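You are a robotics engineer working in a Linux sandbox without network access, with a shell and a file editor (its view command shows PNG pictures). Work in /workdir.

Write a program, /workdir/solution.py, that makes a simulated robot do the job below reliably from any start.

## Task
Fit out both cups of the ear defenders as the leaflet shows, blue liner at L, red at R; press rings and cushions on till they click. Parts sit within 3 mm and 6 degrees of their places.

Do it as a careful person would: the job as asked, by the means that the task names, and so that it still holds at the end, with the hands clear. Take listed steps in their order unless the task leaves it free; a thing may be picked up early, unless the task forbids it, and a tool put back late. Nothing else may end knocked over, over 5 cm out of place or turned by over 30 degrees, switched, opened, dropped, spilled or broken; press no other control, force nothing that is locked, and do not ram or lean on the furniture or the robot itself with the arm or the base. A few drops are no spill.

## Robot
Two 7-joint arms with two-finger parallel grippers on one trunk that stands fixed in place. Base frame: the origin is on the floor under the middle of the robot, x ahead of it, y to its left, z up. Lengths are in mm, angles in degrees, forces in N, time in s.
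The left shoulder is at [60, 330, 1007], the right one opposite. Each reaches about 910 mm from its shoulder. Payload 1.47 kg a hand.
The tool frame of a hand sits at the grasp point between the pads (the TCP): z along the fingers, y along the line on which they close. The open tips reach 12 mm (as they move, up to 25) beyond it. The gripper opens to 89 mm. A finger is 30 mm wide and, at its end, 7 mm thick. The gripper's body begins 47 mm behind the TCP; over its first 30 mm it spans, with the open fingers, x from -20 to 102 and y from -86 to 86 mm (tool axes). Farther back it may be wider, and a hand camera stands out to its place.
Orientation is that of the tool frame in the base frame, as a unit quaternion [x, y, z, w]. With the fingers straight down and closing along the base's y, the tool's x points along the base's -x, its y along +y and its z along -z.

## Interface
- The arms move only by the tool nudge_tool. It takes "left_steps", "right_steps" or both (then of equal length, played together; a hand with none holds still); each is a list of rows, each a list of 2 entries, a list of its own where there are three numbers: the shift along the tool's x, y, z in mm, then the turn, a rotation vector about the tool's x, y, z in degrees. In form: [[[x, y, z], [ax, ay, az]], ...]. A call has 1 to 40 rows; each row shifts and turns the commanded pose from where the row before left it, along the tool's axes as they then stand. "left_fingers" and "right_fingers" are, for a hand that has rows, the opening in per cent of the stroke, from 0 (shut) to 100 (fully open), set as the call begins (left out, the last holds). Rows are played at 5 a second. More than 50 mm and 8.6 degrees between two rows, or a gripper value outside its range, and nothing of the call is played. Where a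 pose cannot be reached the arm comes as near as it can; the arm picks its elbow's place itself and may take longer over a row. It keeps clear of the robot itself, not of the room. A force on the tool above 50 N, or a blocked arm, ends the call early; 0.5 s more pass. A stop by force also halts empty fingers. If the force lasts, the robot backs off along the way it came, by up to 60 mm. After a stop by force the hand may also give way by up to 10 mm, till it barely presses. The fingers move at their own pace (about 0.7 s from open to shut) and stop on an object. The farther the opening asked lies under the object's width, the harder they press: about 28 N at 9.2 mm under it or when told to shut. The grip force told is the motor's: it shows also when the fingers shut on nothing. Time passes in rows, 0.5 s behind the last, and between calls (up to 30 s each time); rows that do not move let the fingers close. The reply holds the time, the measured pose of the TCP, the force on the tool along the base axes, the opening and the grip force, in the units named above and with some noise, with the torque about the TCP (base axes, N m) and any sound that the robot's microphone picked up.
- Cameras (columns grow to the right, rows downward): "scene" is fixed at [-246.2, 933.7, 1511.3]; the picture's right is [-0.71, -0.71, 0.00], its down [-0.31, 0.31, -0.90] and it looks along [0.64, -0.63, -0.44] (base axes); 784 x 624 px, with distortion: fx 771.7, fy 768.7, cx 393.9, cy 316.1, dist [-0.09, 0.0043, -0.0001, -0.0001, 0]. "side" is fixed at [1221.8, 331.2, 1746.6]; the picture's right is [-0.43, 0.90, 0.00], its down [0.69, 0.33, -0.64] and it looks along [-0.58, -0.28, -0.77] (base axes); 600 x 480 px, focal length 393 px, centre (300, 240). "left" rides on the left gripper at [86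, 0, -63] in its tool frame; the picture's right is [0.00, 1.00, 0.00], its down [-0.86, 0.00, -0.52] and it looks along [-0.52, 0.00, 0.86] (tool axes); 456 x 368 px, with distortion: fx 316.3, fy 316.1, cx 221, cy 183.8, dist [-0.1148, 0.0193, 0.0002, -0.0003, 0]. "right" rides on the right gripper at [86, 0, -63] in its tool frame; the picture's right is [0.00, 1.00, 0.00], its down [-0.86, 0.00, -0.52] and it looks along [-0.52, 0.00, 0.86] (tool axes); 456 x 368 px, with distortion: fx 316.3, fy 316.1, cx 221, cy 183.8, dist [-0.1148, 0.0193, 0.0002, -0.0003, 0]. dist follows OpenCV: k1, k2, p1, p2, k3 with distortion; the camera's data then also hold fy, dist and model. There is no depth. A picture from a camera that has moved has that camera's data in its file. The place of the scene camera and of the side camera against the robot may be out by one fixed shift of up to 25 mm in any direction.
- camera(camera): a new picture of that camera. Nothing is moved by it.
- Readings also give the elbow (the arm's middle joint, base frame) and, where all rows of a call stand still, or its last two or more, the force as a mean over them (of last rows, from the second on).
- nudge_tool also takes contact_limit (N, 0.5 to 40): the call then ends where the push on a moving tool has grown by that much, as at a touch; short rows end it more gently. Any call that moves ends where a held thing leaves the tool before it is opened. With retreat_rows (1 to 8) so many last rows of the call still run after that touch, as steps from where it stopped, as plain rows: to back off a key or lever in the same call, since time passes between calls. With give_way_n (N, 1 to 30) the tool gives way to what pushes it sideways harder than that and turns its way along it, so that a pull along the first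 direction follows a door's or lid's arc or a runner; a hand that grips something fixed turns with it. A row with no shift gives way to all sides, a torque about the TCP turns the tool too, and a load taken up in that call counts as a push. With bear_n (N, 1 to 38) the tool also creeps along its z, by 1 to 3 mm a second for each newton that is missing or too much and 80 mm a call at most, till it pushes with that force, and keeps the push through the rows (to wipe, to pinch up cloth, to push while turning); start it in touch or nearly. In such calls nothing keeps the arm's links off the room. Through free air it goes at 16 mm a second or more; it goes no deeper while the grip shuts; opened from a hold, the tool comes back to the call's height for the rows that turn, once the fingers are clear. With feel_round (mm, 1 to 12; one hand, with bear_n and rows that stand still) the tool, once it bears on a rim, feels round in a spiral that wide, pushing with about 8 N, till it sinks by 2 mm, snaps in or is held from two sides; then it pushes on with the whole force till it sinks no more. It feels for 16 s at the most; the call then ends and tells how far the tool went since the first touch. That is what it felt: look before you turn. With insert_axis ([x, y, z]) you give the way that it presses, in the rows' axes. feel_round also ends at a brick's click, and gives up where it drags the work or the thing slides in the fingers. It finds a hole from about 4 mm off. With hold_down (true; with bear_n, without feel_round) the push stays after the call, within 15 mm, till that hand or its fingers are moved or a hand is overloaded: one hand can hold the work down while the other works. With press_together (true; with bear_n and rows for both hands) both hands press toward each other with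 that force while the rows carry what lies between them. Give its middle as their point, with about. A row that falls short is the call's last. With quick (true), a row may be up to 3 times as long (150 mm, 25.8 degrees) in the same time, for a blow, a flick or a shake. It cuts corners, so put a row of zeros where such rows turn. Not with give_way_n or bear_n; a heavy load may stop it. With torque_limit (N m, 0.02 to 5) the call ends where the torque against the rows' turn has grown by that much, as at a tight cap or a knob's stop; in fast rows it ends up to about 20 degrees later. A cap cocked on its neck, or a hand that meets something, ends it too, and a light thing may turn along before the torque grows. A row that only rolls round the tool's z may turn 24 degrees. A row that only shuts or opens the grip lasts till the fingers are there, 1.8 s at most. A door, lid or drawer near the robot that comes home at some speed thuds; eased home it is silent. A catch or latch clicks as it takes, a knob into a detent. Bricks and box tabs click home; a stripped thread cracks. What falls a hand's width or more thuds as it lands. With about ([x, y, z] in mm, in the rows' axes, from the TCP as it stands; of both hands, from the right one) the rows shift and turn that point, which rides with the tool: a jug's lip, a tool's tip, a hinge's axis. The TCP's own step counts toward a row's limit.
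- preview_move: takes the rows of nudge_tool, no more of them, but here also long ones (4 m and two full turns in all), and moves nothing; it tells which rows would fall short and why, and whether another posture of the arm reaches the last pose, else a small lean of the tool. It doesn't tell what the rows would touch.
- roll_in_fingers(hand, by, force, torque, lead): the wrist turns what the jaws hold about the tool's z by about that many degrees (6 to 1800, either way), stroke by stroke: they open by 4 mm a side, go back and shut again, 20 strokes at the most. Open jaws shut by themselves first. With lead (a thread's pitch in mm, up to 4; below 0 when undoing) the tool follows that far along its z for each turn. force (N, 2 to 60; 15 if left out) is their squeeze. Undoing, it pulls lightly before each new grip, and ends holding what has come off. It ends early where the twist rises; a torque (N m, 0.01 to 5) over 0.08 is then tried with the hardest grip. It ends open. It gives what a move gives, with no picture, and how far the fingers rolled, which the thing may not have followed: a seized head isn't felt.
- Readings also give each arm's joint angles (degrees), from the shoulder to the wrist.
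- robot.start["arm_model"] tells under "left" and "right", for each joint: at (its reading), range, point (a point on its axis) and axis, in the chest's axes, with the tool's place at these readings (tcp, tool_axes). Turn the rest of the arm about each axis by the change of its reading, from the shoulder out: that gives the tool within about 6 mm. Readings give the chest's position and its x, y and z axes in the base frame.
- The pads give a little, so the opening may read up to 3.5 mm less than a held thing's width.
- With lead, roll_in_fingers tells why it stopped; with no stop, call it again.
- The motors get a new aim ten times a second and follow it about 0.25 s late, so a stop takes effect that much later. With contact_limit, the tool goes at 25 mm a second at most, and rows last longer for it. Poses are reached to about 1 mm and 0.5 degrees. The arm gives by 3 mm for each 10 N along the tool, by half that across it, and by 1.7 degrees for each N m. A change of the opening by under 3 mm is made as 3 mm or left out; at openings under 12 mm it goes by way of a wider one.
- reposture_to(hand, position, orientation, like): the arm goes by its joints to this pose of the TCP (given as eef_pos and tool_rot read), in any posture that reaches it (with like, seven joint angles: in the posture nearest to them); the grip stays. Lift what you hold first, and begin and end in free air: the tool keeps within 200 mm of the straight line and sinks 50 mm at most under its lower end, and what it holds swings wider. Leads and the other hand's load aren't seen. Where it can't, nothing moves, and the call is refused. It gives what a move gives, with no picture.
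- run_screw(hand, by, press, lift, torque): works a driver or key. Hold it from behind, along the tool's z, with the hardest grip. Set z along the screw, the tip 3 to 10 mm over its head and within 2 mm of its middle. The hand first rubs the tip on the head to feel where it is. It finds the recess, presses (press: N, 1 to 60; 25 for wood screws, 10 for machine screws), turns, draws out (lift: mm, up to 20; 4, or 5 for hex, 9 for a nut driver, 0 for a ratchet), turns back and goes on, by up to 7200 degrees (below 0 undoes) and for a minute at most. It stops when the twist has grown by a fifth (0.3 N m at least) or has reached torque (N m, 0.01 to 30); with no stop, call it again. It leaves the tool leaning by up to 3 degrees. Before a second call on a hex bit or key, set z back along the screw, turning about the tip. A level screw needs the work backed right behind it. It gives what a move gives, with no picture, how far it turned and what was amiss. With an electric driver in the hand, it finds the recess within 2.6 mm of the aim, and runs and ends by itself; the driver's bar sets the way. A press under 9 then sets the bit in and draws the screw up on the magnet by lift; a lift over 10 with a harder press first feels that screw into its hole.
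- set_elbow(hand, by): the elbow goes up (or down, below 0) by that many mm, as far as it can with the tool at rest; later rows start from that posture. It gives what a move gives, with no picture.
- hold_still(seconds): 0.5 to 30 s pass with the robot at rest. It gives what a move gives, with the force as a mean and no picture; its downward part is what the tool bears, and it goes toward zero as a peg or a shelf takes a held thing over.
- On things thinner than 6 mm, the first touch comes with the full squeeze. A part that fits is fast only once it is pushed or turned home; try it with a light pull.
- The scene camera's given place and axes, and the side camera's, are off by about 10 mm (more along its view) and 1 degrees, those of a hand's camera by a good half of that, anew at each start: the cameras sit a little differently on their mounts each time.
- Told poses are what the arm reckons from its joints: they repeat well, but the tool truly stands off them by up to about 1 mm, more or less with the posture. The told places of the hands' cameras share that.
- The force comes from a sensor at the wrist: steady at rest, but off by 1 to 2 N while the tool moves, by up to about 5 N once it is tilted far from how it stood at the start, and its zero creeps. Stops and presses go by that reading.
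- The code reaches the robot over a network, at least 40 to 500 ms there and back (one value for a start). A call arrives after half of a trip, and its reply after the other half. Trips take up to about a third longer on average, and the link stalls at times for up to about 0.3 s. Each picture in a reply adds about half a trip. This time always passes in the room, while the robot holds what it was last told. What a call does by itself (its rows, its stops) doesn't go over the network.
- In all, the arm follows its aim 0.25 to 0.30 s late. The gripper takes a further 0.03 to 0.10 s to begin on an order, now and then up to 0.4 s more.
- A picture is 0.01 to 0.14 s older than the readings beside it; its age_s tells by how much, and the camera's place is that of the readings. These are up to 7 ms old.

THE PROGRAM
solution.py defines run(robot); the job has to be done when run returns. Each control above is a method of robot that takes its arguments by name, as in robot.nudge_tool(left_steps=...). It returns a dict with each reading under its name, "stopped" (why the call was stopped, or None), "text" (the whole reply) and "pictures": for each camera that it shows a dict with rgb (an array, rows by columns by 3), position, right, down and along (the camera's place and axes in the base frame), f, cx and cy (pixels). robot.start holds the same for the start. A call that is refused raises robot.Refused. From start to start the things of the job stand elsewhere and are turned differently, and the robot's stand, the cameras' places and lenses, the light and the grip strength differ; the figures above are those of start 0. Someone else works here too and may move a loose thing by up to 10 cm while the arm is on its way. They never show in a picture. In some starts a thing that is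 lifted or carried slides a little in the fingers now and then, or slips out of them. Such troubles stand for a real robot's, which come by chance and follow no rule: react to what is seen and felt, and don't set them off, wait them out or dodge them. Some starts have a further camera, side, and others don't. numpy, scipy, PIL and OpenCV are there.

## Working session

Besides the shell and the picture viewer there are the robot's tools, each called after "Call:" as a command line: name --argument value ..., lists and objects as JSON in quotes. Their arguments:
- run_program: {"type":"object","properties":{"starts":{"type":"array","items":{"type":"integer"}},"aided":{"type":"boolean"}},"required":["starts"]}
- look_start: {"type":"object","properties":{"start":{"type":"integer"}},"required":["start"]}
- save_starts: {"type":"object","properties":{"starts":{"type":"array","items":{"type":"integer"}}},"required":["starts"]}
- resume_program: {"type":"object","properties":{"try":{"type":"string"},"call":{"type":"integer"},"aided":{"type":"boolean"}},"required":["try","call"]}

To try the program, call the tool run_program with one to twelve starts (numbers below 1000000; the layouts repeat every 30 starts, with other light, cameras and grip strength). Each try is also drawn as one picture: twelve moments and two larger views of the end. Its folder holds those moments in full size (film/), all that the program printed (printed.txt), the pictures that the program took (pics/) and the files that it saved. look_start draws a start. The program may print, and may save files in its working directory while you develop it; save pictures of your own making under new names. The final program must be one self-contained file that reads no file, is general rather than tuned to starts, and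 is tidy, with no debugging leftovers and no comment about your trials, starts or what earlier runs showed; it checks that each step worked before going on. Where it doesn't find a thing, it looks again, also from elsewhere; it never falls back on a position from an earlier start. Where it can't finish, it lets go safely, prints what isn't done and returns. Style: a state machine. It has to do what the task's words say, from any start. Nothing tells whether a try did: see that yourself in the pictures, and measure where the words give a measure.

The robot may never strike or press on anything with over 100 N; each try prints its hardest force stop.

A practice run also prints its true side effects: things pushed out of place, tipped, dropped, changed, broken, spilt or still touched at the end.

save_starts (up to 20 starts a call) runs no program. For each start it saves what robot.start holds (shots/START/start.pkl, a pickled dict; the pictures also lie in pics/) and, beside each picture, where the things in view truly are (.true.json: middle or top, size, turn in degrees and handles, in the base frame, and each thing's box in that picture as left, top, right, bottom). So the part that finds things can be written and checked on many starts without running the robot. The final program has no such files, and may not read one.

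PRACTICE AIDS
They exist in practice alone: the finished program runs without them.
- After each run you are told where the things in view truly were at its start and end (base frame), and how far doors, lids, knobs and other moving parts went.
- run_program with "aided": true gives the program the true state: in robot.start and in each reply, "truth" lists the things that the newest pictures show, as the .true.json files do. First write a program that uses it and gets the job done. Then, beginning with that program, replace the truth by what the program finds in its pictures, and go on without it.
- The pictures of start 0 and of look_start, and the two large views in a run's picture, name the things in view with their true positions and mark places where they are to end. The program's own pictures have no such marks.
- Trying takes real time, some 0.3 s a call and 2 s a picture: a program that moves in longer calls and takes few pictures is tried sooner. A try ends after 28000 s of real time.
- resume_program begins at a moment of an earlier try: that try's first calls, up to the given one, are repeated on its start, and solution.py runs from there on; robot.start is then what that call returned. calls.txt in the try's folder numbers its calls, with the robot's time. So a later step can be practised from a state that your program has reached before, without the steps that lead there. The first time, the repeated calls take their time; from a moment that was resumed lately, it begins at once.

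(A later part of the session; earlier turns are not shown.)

View /workdir/view/a.png

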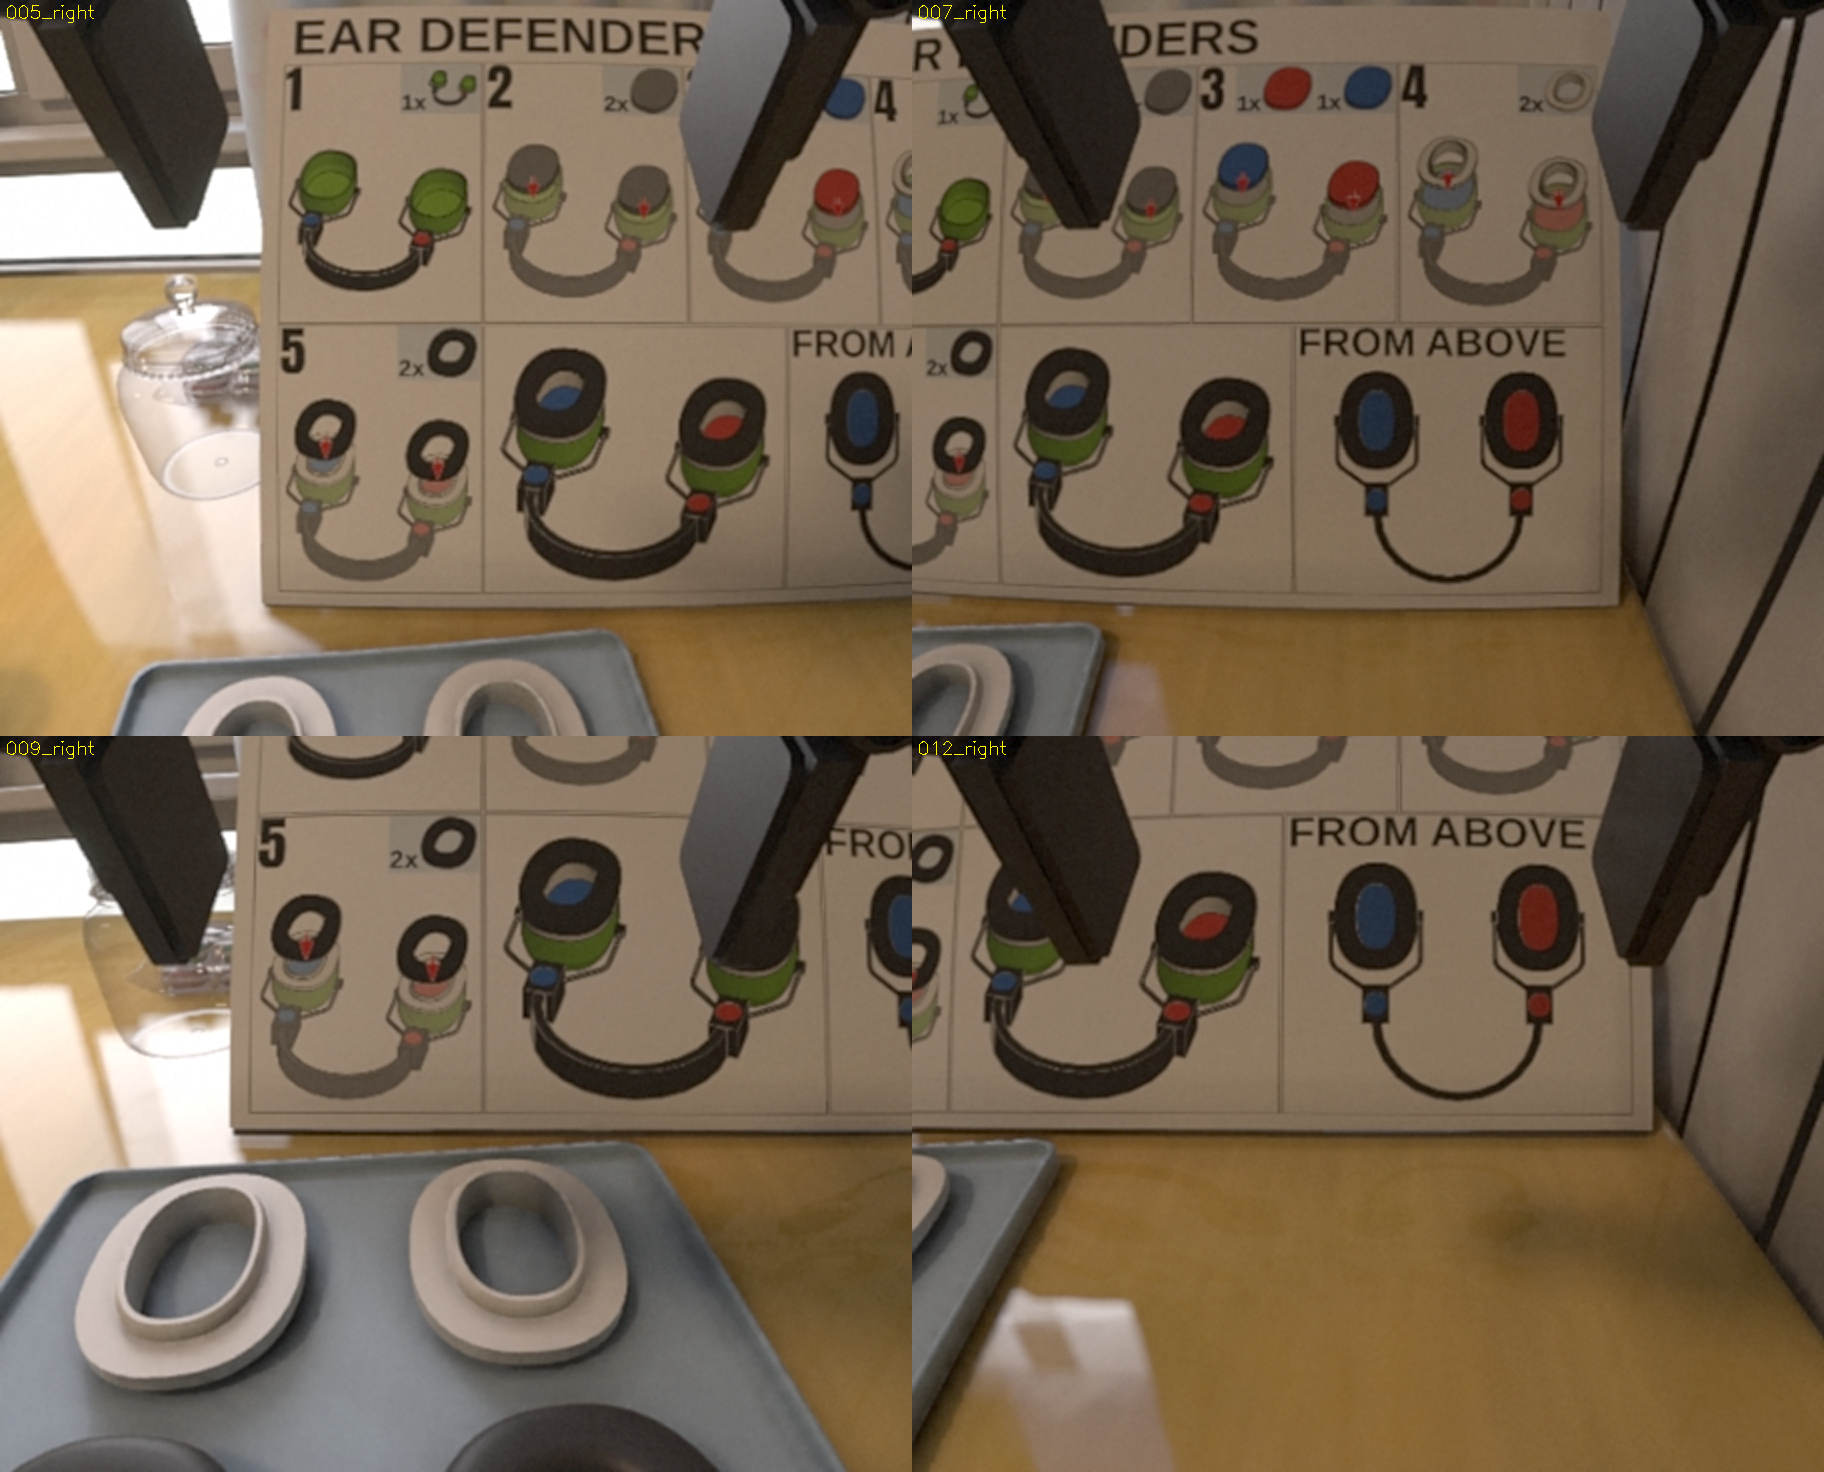

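View /workdir/view/b.png

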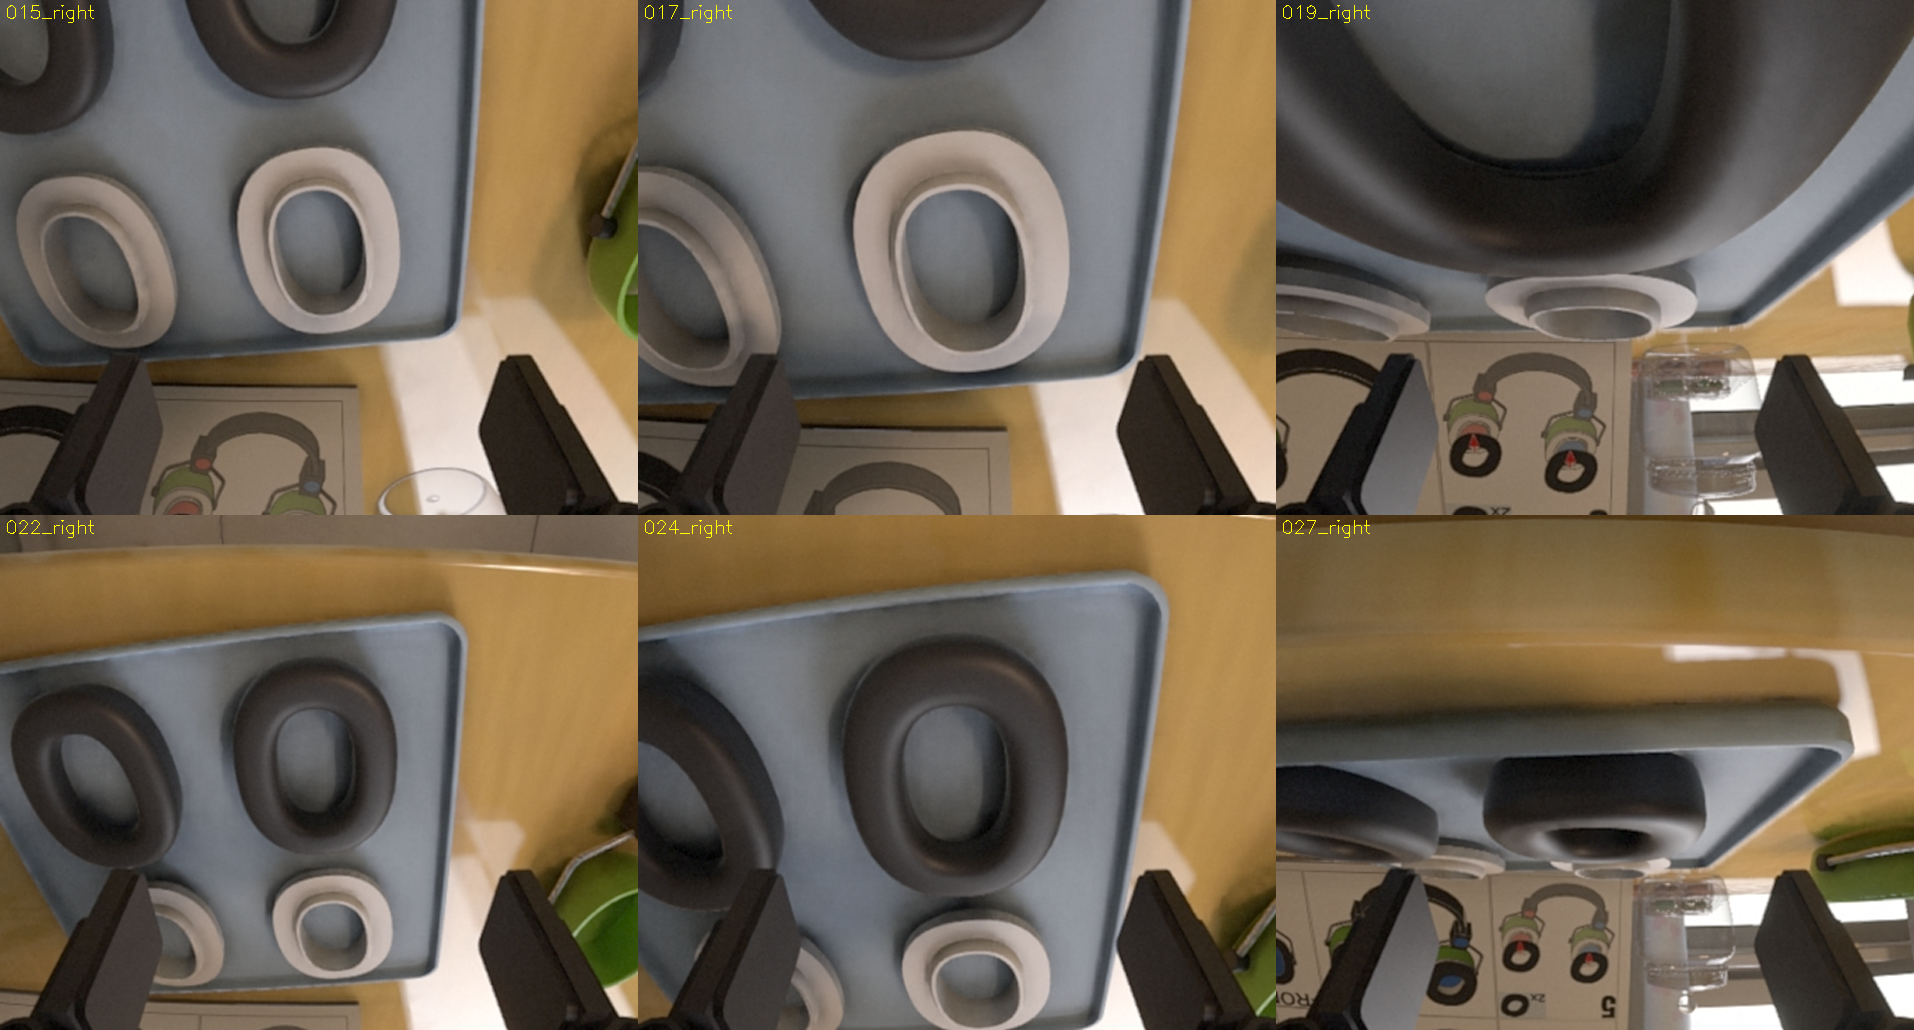

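View /workdir/view/c.png

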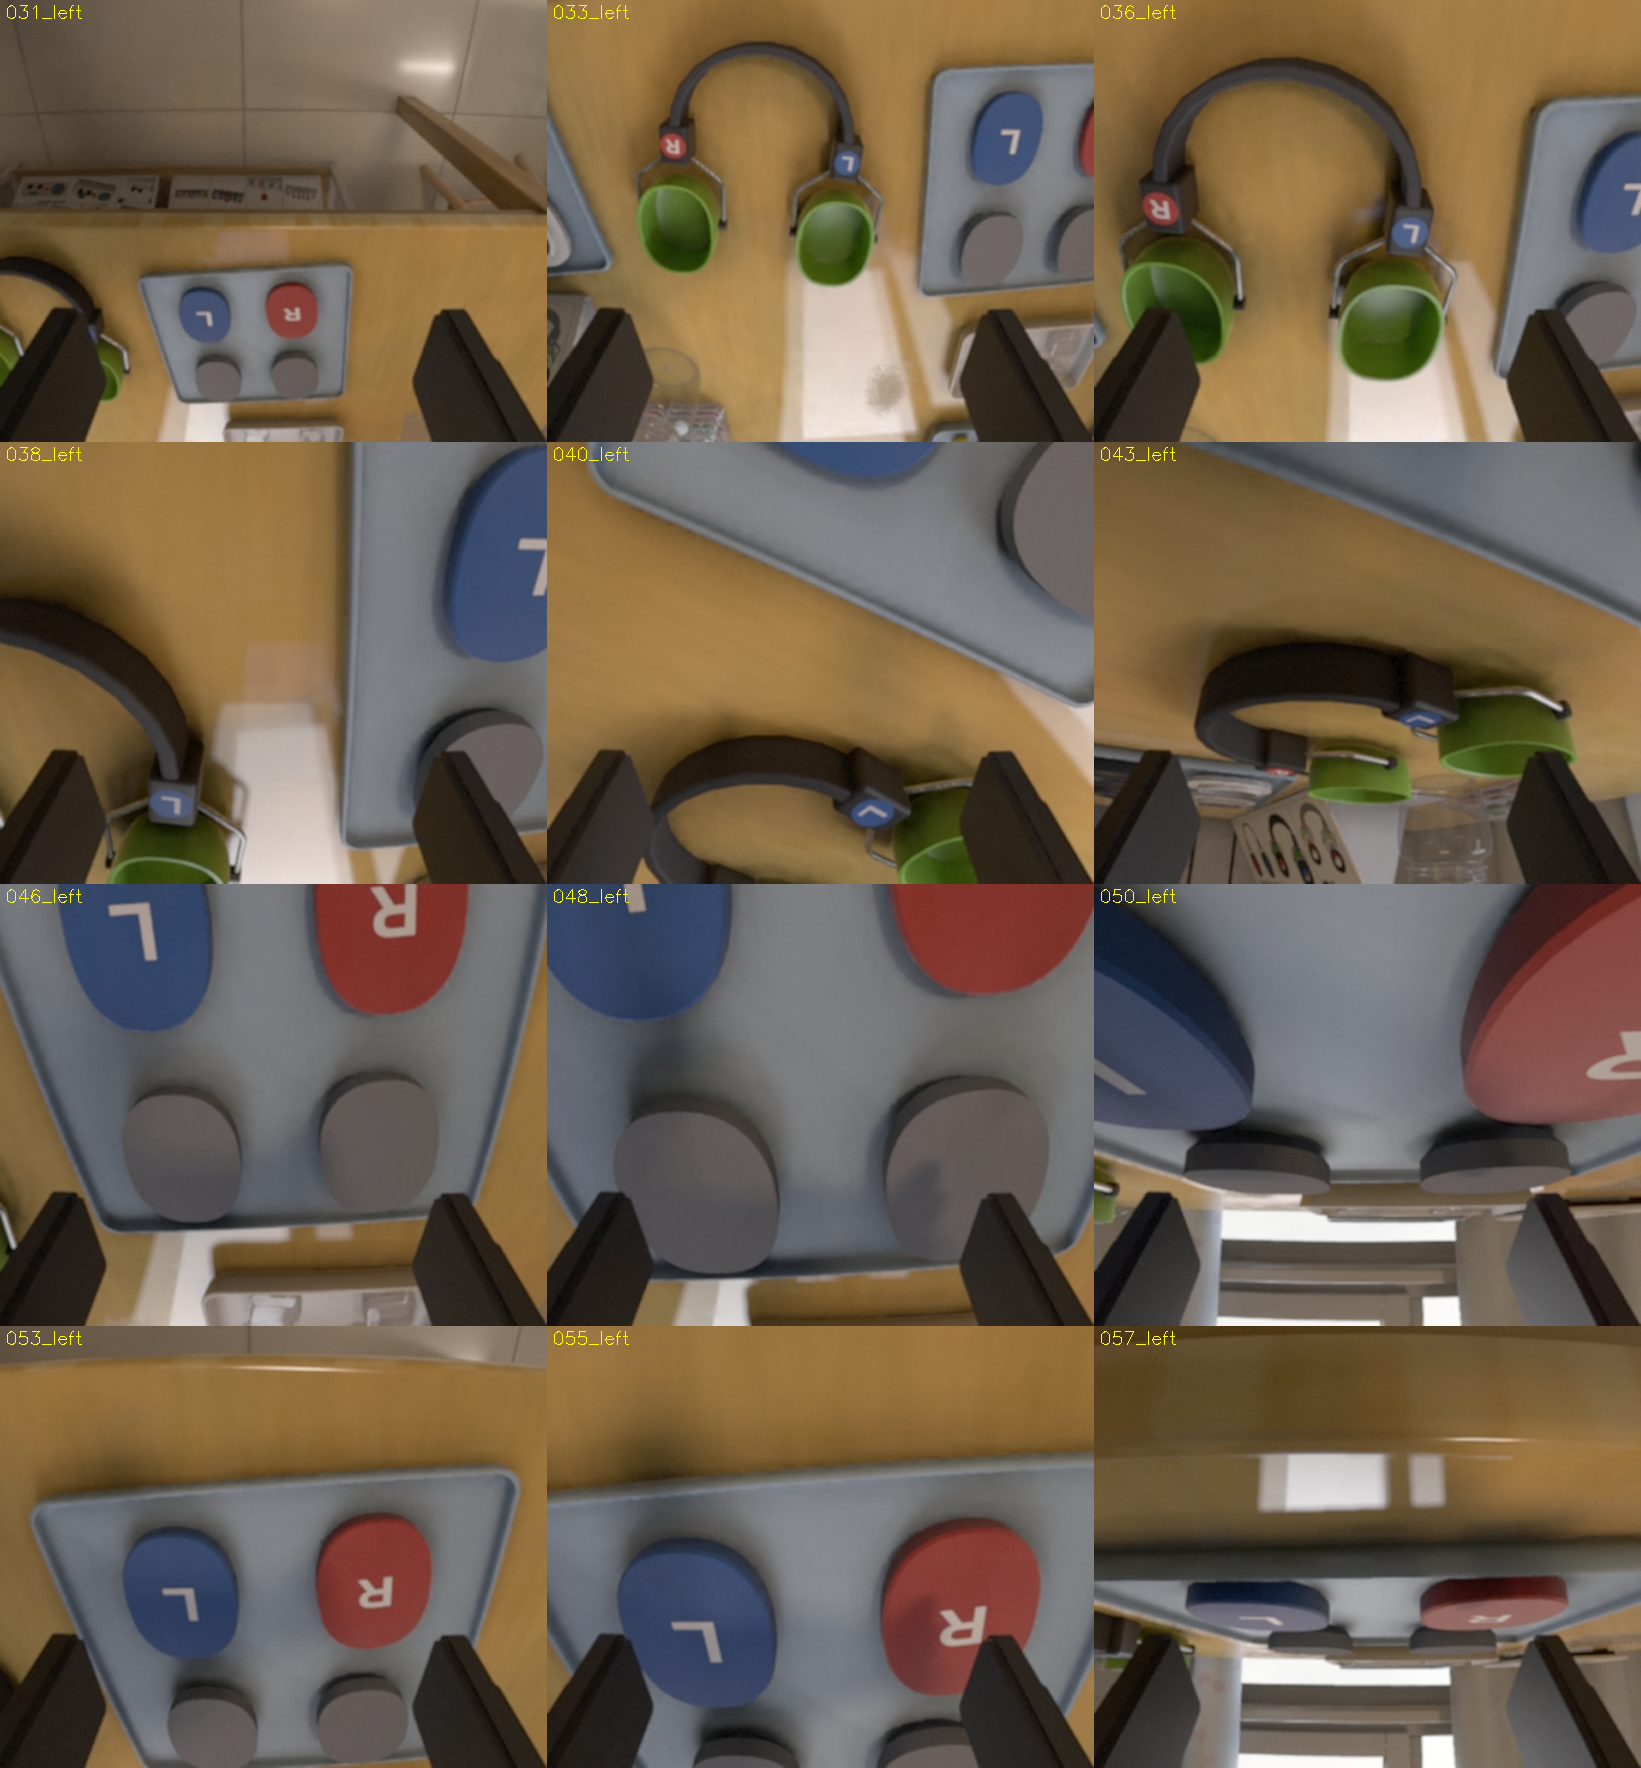

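```bash
cd /workdir; cat > reach.py <<'E'
import pickle, numpy as np, json, glob
from scipy.spatial.transform import Rotation as Rot
d=pickle.load(open('shots/0/start.pkl','rb'))
m=d['arm_model']['left']; P=np.array(m['point']); A=np.array(m['axis'])
print('shoulder-elbow',np.linalg.norm(P[3]-P[1]),'elbow-wrist',np.linalg.norm(P[4]-P[3]),'wrist->tcp',np.array(m['tcp'])-P[4])
def truth(s):
    th={}
    for f in glob.glob(f'shots/{s}/pics/*.true.json'):
        for t in json.load(open(f))['things']: th[(t['name'],tuple(t['centre']))]=t
    return list(th.values())
def need(sh,tcp,head,pitch):
    h=np.radians(head); p=np.radians(pitch)
    z=np.array([np.cos(h)*np.sin(p),np.sin(h)*np.sin(p),-np.cos(p)])
    v=np.array(tcp)-246.6*z-sh; a=v@z; r=np.linalg.norm(v-a*z)
    return np.hypot(a,r-76)
SL=np.array([60,330,1007.]); SR=np.array([60,-330,1007.])
if __name__=='__main__':
  for s in range(30):
    T=truth(s); D=[t for t in T if t['name']=='ear defenders'][0]
    y=np.radians(D['yaw']); ex=np.array([np.cos(y),np.sin(y)]); ey=np.array([-np.sin(y),np.cos(y)])
    cups=[np.array(D['centre'][:2])+ey*53+ex*k*66 for k in(-1,1)]
    out=[]
    for sh in (SL,SR):
        for c in cups:
            best=None
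            for p in range(0,61,5):
                n=min(max(need(sh,[*c,z],D['yaw']+90+f,p) for z in (790,830)) for f in (0,180))
                if n<635: best=p;break
            out.append(best)
    pk=[]
    for nm,sh in (('damper pad',SL),('clamp ring',SR)):
        for t in T:
            if t['name']==nm:
                pk.append(next((p for p in range(0,61,5) if max(need(sh,[*t['centre'][:2],z],t['yaw']+90,p) for z in (765,830))<635),None))
    print(s,D['centre'][:2],D['yaw'],'min pitch cups L-arm',out[:2],'R-arm',out[2:],'pick',pk)
E
python3 reach.py
```

```text
shoulder-elbow 297.6321387216105 elbow-wrist 351.21077716949407 wrist->tcp [  59.6   47.8 -246.6]
0 [758.0, -75.0] -82.0 min pitch cups L-arm [35, None] R-arm [30, 20] pick [5, 5, 0, 0]
1 [712.0, 12.0] -82.0 min pitch cups L-arm [10, 35] R-arm [30, 15] pick [0, 0, 0, 0]
2 [690.0, 40.0] -97.0 min pitch cups L-arm [5, 15] R-arm [40, 10] pick [0, 5, 0, 0]
3 [611.0, -94.0] -104.0 min pitch cups L-arm [5, 20] R-arm [0, 0] pick [0, 0, 0, 0]
4 [665.0, -20.0] -87.0 min pitch cups L-arm [5, 25] R-arm [15, 0] pick [0, 0, 0, 0]
5 [628.0, 1.0] -93.0 min pitch cups L-arm [0, 10] R-arm [10, 0] pick [0, 0, 0, 0]
6 [588.0, 6.0] -99.0 min pitch cups L-arm [0, 0] R-arm [5, 0] pick [0, 0, 0, 0]
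7 [737.0, 77.0] -103.0 min pitch cups L-arm [15, 20] R-arm [None, 30] pick [5, 5, 0, 0]
8 [702.0, 16.0] 73.0 min pitch cups L-arm [0, 0] R-arm [0, 15] pick [0, 0, 0, 0]
9 [621.0, -88.0] -99.0 min pitch cups L-arm [5, 20] R-arm [0, 0] pick [0, 0, 0, 0]
10 [694.0, 57.0] -87.0 min pitch cups L-arm [5, 20] R-arm [40, 15] pick [0, 0, 0, 0]
11 [642.0, 56.0] 85.0 min pitch cups L-arm [0, 0] R-arm [0, 0] pick [0, 0, 0, 0]
12 [685.0, 100.0] 160.0 min pitch cups L-arm [None, 0] R-arm [20, 0] pick [0, 0, 0, 0]
13 [675.0, 45.0] 4.0 min pitch cups L-arm [0, 5] R-arm [0, None] pick [0, 0, 0, 0]
14 [709.0, -72.0] -1.0 min pitch cups L-arm [0, None] R-arm [0, None] pick [0, 5, 0, 0]
15 [712.0, 30.0] -101.0 min pitch cups L-arm [15, 25] R-arm [55, 15] pick [5, 5, 0, 0]
16 [705.0, 16.0] -102.0 min pitch cups L-arm [15, 25] R-arm [45, 10] pick [0, 0, 0, 0]
17 [708.0, 77.0] -91.0 min pitch cups L-arm [5, 20] R-arm [60, 20] pick [5, 5, 5, 0]
18 [687.0, -29.0] -86.0 min pitch cups L-arm [10, 35] R-arm [20, 5] pick [0, 5, 0, 0]
19 [635.0, -30.0] -98.0 min pitch cups L-arm [0, 15] R-arm [10, 0] pick [0, 0, 0, 0]
20 [695.0, -49.0] 14.0 min pitch cups L-arm [0, 20] R-arm [0, None] pick [0, 0, 0, 0]
21 [680.0, 58.0] -14.0 min pitch cups L-arm [0, None] R-arm [10, 50] pick [0, 0, 0, 0]
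22 [681.0, 96.0] -12.0 min pitch cups L-arm [0, None] R-arm [15, None] pick [0, 0, 0, 0]
23 [656.0, 5.0] -81.0 min pitch cups L-arm [0, 20] R-arm [15, 5] pick [0, 0, 0, 0]
24 [717.0, 30.0] -104.0 min pitch cups L-arm [15, 25] R-arm [None, 15] pick [5, 0, 5, 0]
25 [640.0, 46.0] -178.0 min pitch cups L-arm [15, 0] R-arm [15, 0] pick [0, 0, 0, 0]
26 [614.0, -34.0] 174.0 min pitch cups L-arm [25, 0] R-arm [0, 0] pick [0, 0, 0, 0]
27 [648.0, -66.0] -89.0 min pitch cups L-arm [5, 30] R-arm [5, 0] pick [0, 0, 0, 0]
28 [680.0, 55.0] 173.0 min pitch cups L-arm [None, 0] R-arm [25, 0] pick [0, 0, 0, 0]
29 [583.0, -66.0] -88.0 min pitch cups L-arm [0, 10] R-arm [0, 0] pick [0, 0, 0, 0]
```

```bash
cd /workdir; cat > lib0.py <<'E'
import math, pickle
import numpy as np
from scipy.spatial.transform import Rotation as Rot

def hand(heading=0., pitch=30.):
    """Tool x (the camera's side) points along heading; the fingers lean that way by pitch."""
    return Rot.from_euler('z', heading, degrees=True) * Rot.from_euler('x', 180, degrees=True) * Rot.from_euler('y', pitch, degrees=True)

class Arm:
    def __init__(s, robot, side):
        s.r = robot; s.side = side
        s.p = np.array(robot.start[side+'_eef_pos']); s.R = Rot.from_quat(robot.start[side+'_tool_rot'])
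        s.last = robot.start
    def rows(s, p, R, step=45., turn=8., n=None):
        p = np.array(p, float)
        dr = (s.R.inv()*R).as_rotvec()
        if n is None:
            n = max(1, math.ceil(np.linalg.norm(p-s.p)/step), math.ceil(np.degrees(np.linalg.norm(dr))/turn))
        out = []
        for i in range(n):
            Ri = s.R*Rot.from_rotvec(dr*i/n)
            out.append([Ri.inv().apply((p-s.p)/n).tolist(), np.degrees(dr/n).tolist()])
        return out
    def go(s, p, R=None, fingers=None, step=45., still=0, **kw):
        R = s.R if R is None else R
        rows = s.rows(p, R, step) + [[[0,0,0],[0,0,0]]]*still
        a = {s.side+'_steps': rows}
        if fingers is not None: a[s.side+'_fingers'] = fingers
        r = s.r.nudge_tool(**a, **kw)
        s.last = r
        s.p = np.array(p, float); s.R = R
        m = np.array(r[s.side+'_eef_pos'])
        e = np.degrees((Rot.from_quat(r[s.side+'_tool_rot']).inv()*R).magnitude())
        print(s.side, 't', r['clock'], 'aim', np.round(p,1), 'err', np.round(m-s.p,1), round(e,2), 'F', r[s.side+'_contact_force'], 'open', r[s.side+'_opening'], r[s.side+'_grasp_force'], 'stop', r['stopped'], 'q', np.round(r[s.side+'_joint angles']).astype(int), 'elb', np.round(r[s.side+'_elbow']).astype(int), {k:v for k,v in r.items() if not k.startswith(('left_','right_','chest')) and k not in ('clock','text','pictures','stopped','truth')} or '')
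        if r['stopped'] or np.linalg.norm(m-s.p)>3:
            s.p = m; s.R = Rot.from_quat(r[s.side+'_tool_rot'])
        return r
E
cat lib0.py > solution.py; cat >> solution.py <<'E'
def run(robot):
    L = Arm(robot,'left'); R = Arm(robot,'right')
    shots=[]
    def snap(a,tag):
        r = robot.camera(camera=a.side); r['tag']=tag; r['tool']=(a.last[a.side+'_eef_pos'],a.last[a.side+'_tool_rot'],a.last[a.side+'_opening']); shots.append(r); return r
    def T(name):
        return sorted([t for t in robot.camera(camera='side')['truth'] if t['name']==name],key=lambda t:abs(t['centre'][1]))
    L.go([420,330,1020],hand(180,0)); R.go([420,-330,1020],hand(180,0))
    L.go([420,330,1020],hand(90,0)); R.go([420,-330,1020],hand(-90,0))
    L.go([420,330,1020],hand(0,0)); R.go([420,-330,1020],hand(0,0))
    L.go([600,280,1000],hand(0,30),still=2); snap(L,'survey'); print(shots[-1]['text'], list(shots[-1]))
    R.go([600,-280,1000],hand(0,30),still=2); snap(R,'survey')
    def orbit(a,c,tag,views):
        for h,p,dist in views:
            Rr=hand(h,p); cam=np.array(c)-dist*Rr.apply([-.52,0,.854])
            tcp=cam-Rr.apply([86,0,-63])
            a.go(tcp,Rr,still=2); snap(a,tag)
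    V=[(0,30,180),(0,30,140),(45,10,140),(90,0,145),(-45,10,140),(-90,0,145),(0,50,160)]
    orbit(L,T('damper pad')[0]['centre'],'pad',V)
    orbit(L,T('cup liner')[0]['centre'],'liner',V)
    L.go([450,330,950],hand(0,30))
    orbit(R,T('clamp ring')[0]['centre'],'ring',[(0,30,180),(0,30,140),(45,10,140),(90,0,145),(-60,10,145),(-90,0,145),(0,50,160)])
    orbit(R,T('ear cushion')[0]['centre'],'cushion',V)
    D=T('ear defenders')[0]; y=np.radians(D['yaw']); ex=np.array([np.cos(y),np.sin(y),0]); ey=np.array([-np.sin(y),np.cos(y),0])
    c=np.array(D['centre'])+ey*53+ex*66+[0,0,18]
    R.go(np.array(D['centre'])+[-40,0,200],hand(0,30),still=2); snap(R,'def')
    orbit(R,c,'cup',[(0,30,180),(0,30,140),(45,10,140),(90,0,145),(-45,10,140),(-90,0,145),(0,50,160)])
    R.go([450,-330,950],hand(0,30))
    L.go(np.array(D['centre'])+[-40,0,200],hand(0,30),still=2); snap(L,'def')
    orbit(L,c-ex*132,'cup',[(0,30,180),(0,30,140),(45,10,140),(-45,10,140),(-90,0,145),(0,50,160)])
    # finger tips against the table
    spot=np.array([560,480,0.])
    L.go([560,480,900],hand(0,0))
    for f in (100,63,30,0):
        L.go([560,480,800],hand(0,0),fingers=f,still=3); snap(L,'fingers')
        L.go([560,480,750],step=3,contact_limit=4); L.go(L.p,still=3)
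    for f in (63,0):
      for p in (15,30,45):
        L.go([560,480,800],hand(0,p),fingers=f,still=3)
        L.go([560,480,750],step=3,contact_limit=4); L.go(L.p,still=3)
    L.go([560,480,900],hand(0,0))
    pickle.dump(shots,open('shots.pkl','wb'))
E
```

```text
(no output)
```

Call:
run_program --starts '[5]' --aided true

```text
start 5: the program ran to its end; ended at 191 s after 139 calls; force stops 0; side effects: none; picture: runs/004_start5/film.png
truly, at the start (base frame, mm): ear defenders middle [628.0, 1.0, 768.0], turned -93.0 degrees; damper pad middle [662.0, 349.0, 762.0], turned -85.0 degrees; cup liner middle [559.0, 253.0, 759.0], turned -92.0 degrees; damper pad middle [663.0, 255.0, 762.0], turned -92.0 degrees; cup liner middle [558.0, 347.0, 759.0], turned -86.0 degrees; clamp ring middle [648.0, -211.0, 762.0], turned -90.0 degrees; ear cushion middle [542.0, -204.0, 763.0], turned -95.0 degrees; clamp ring middle [642.0, -307.0, 762.0], turned -95.0 degrees; ear cushion middle [537.0, -300.0, 763.0], turned -91.0 degrees; foam tray middle [611.0, 301.0, 755.0], turned -89.0 degrees; cushion tray middle [592.0, -255.0, 755.0], turned -93.0 degrees
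truly, at the end (base frame, mm): ear defenders middle [628.0, 1.0, 768.0], turned -93.0 degrees; damper pad middle [662.0, 349.0, 762.0], turned -85.0 degrees; cup liner middle [559.0, 253.0, 759.0], turned -92.0 degrees; damper pad middle [657.0, 285.0, 762.0], turned -91.0 degrees; cup liner middle [558.0, 347.0, 759.0], turned -86.0 degrees; clamp ring middle [648.0, -211.0, 762.0], turned -90.0 degrees; ear cushion middle [542.0, -204.0, 763.0], turned -95.0 degrees; clamp ring middle [642.0, -307.0, 762.0], turned -95.0 degrees; ear cushion middle [537.0, -300.0, 763.0], turned -91.0 degrees; foam tray middle [611.0, 301.0, 755.0], turned -89.0 degrees; cushion tray middle [592.0, -255.0, 755.0], turned -93.0 degrees; case lid middle [804.0, 372.0, 769.0], turned to -0.0 degrees (shut 0.0, open 170.0); spare case middle [804.0, 372.0, 759.0], turned -83.0 degrees; spare zip bag middle [827.0, 603.0, 751.0]; case lid middle [803.0, 292.0, 769.0], turned to -0.0 degrees (shut 0.0, open 170.0); spare case middle [803.0, 292.0, 759.0], turned -96.0 degrees
truly, parts that move: case lid turns from 0 (shut) to 170 (open) degrees: -0 at the start, -0 to -0 on the way, -0 at the end; case lid turns from 0 (shut) to 170 (open) degrees: -0 at the start, -0 to -0 on the way, -0 at the end; case lid turns from 0 (shut) to 170 (open) degrees: -0 at the start, -0 to -0 on the way, -0 at the end; case lid turns from 0 (shut) to 170 (open) degrees: -0 at the start, -0 to -0 on the way, -0 at the end
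 the row's line, as far along as the tool got"}
left t 177.9 aim [559.7 479.9 776.9] err [0.  0.1 0. ] 0.11 F [0.1, 0.2, -0.1] open 0.0 21.5 stop None q [ 88 -85 -94 123 -96  72  32] elb [ 100  624 1030] {"left joints allow a turn about the tool's z of": [200.0, -140.0]}
left t 179.5 aim [560 480 800] err [-0.5 -0.2 -0.2] 0.26 F [0.0, 0.0, 0.1] open 0.0 20.8 stop None q [  78  -88  -95  132 -108   60   35] elb [  48  627 1013] {"left joints allow a turn about the tool's z of": [210.0, -150.0]}
left t 182.1 aim [560 480 750] err [-0.2  0.2 27.9] 0.26 F [0.0, 0.1, 0.5] open 0.0 21.2 stop stopped in row 10 (left hand): the force on the tool changed by as much as was asked; the commanded pose now lies on the row's line, as far along as the tool got q [  78  -90  -98  132 -112   58   35] elb [  49  627 1002] {"left joints allow a turn about the tool's z of": [220.0, -140.0], 'stopped in row 10 (left hand)': "the force on the tool changed by as much as was asked; the commanded pose now lies on the row's line, as far along as the tool got"}
left t 183.6 aim [559.8 480.2 777.9] err [-1.  -0.4  0.1] 0.0 F [-0.1, -0.1, 0.6] open 0.0 21.8 stop None q [  78  -90  -98  132 -112   58   36] elb [  49  627 1002] {"left joints allow a turn about the tool's z of": [220.0, -140.0]}
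left t 185.2 aim [560 480 800] err [-0.5 -0.1  0. ] 0.35 F [0.0, 0.0, 0.0] open 0.0 21.0 stop None q [  70  -94 -101  137 -128   47   39] elb [  8 622 976] {"left joints allow a turn about the tool's z of": [310.0, -140.0]}
left t 187.8 aim [560 480 750] err [-0.7 -0.5 27.2] 0.16 F [-0.1, 0.1, 0.7] open 0.0 21.0 stop stopped in row 10 (left hand): the force on the tool changed by as much as was asked; the commanded pose now lies on the row's line, as far along as the tool got q [  70  -96 -105  136 -132   46   40] elb [  9 620 966] {"left joints allow a turn about the tool's z of": [310.0, -140.0], 'stopped in row 10 (left hand)': "the force on the tool changed by as much as was asked; the commanded pose now lies on the row's line, as far along as the tool got"}
left t 189.2 aim [559.3 479.5 777.2] err [0. 0. 0.] 0.0 F [0.0, -0.2, 0.4] open 0.0 21.5 stop None q [  70  -96 -105  136 -132   46   40] elb [  9 620 966] {"left joints allow a turn about the tool's z of": [310.0, -140.0]}
left t 191.2 aim [560 480 900] err [0.7 0.2 0.1] 0.34 F [-0.2, 0.3, -0.2] open 0.0 21.3 stop None q [ 98 -70 -83 105 -69  91  25] elb [ 152  593 1111] {"left joints allow a turn about the tool's z of": [200.0, -180.0]}
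```

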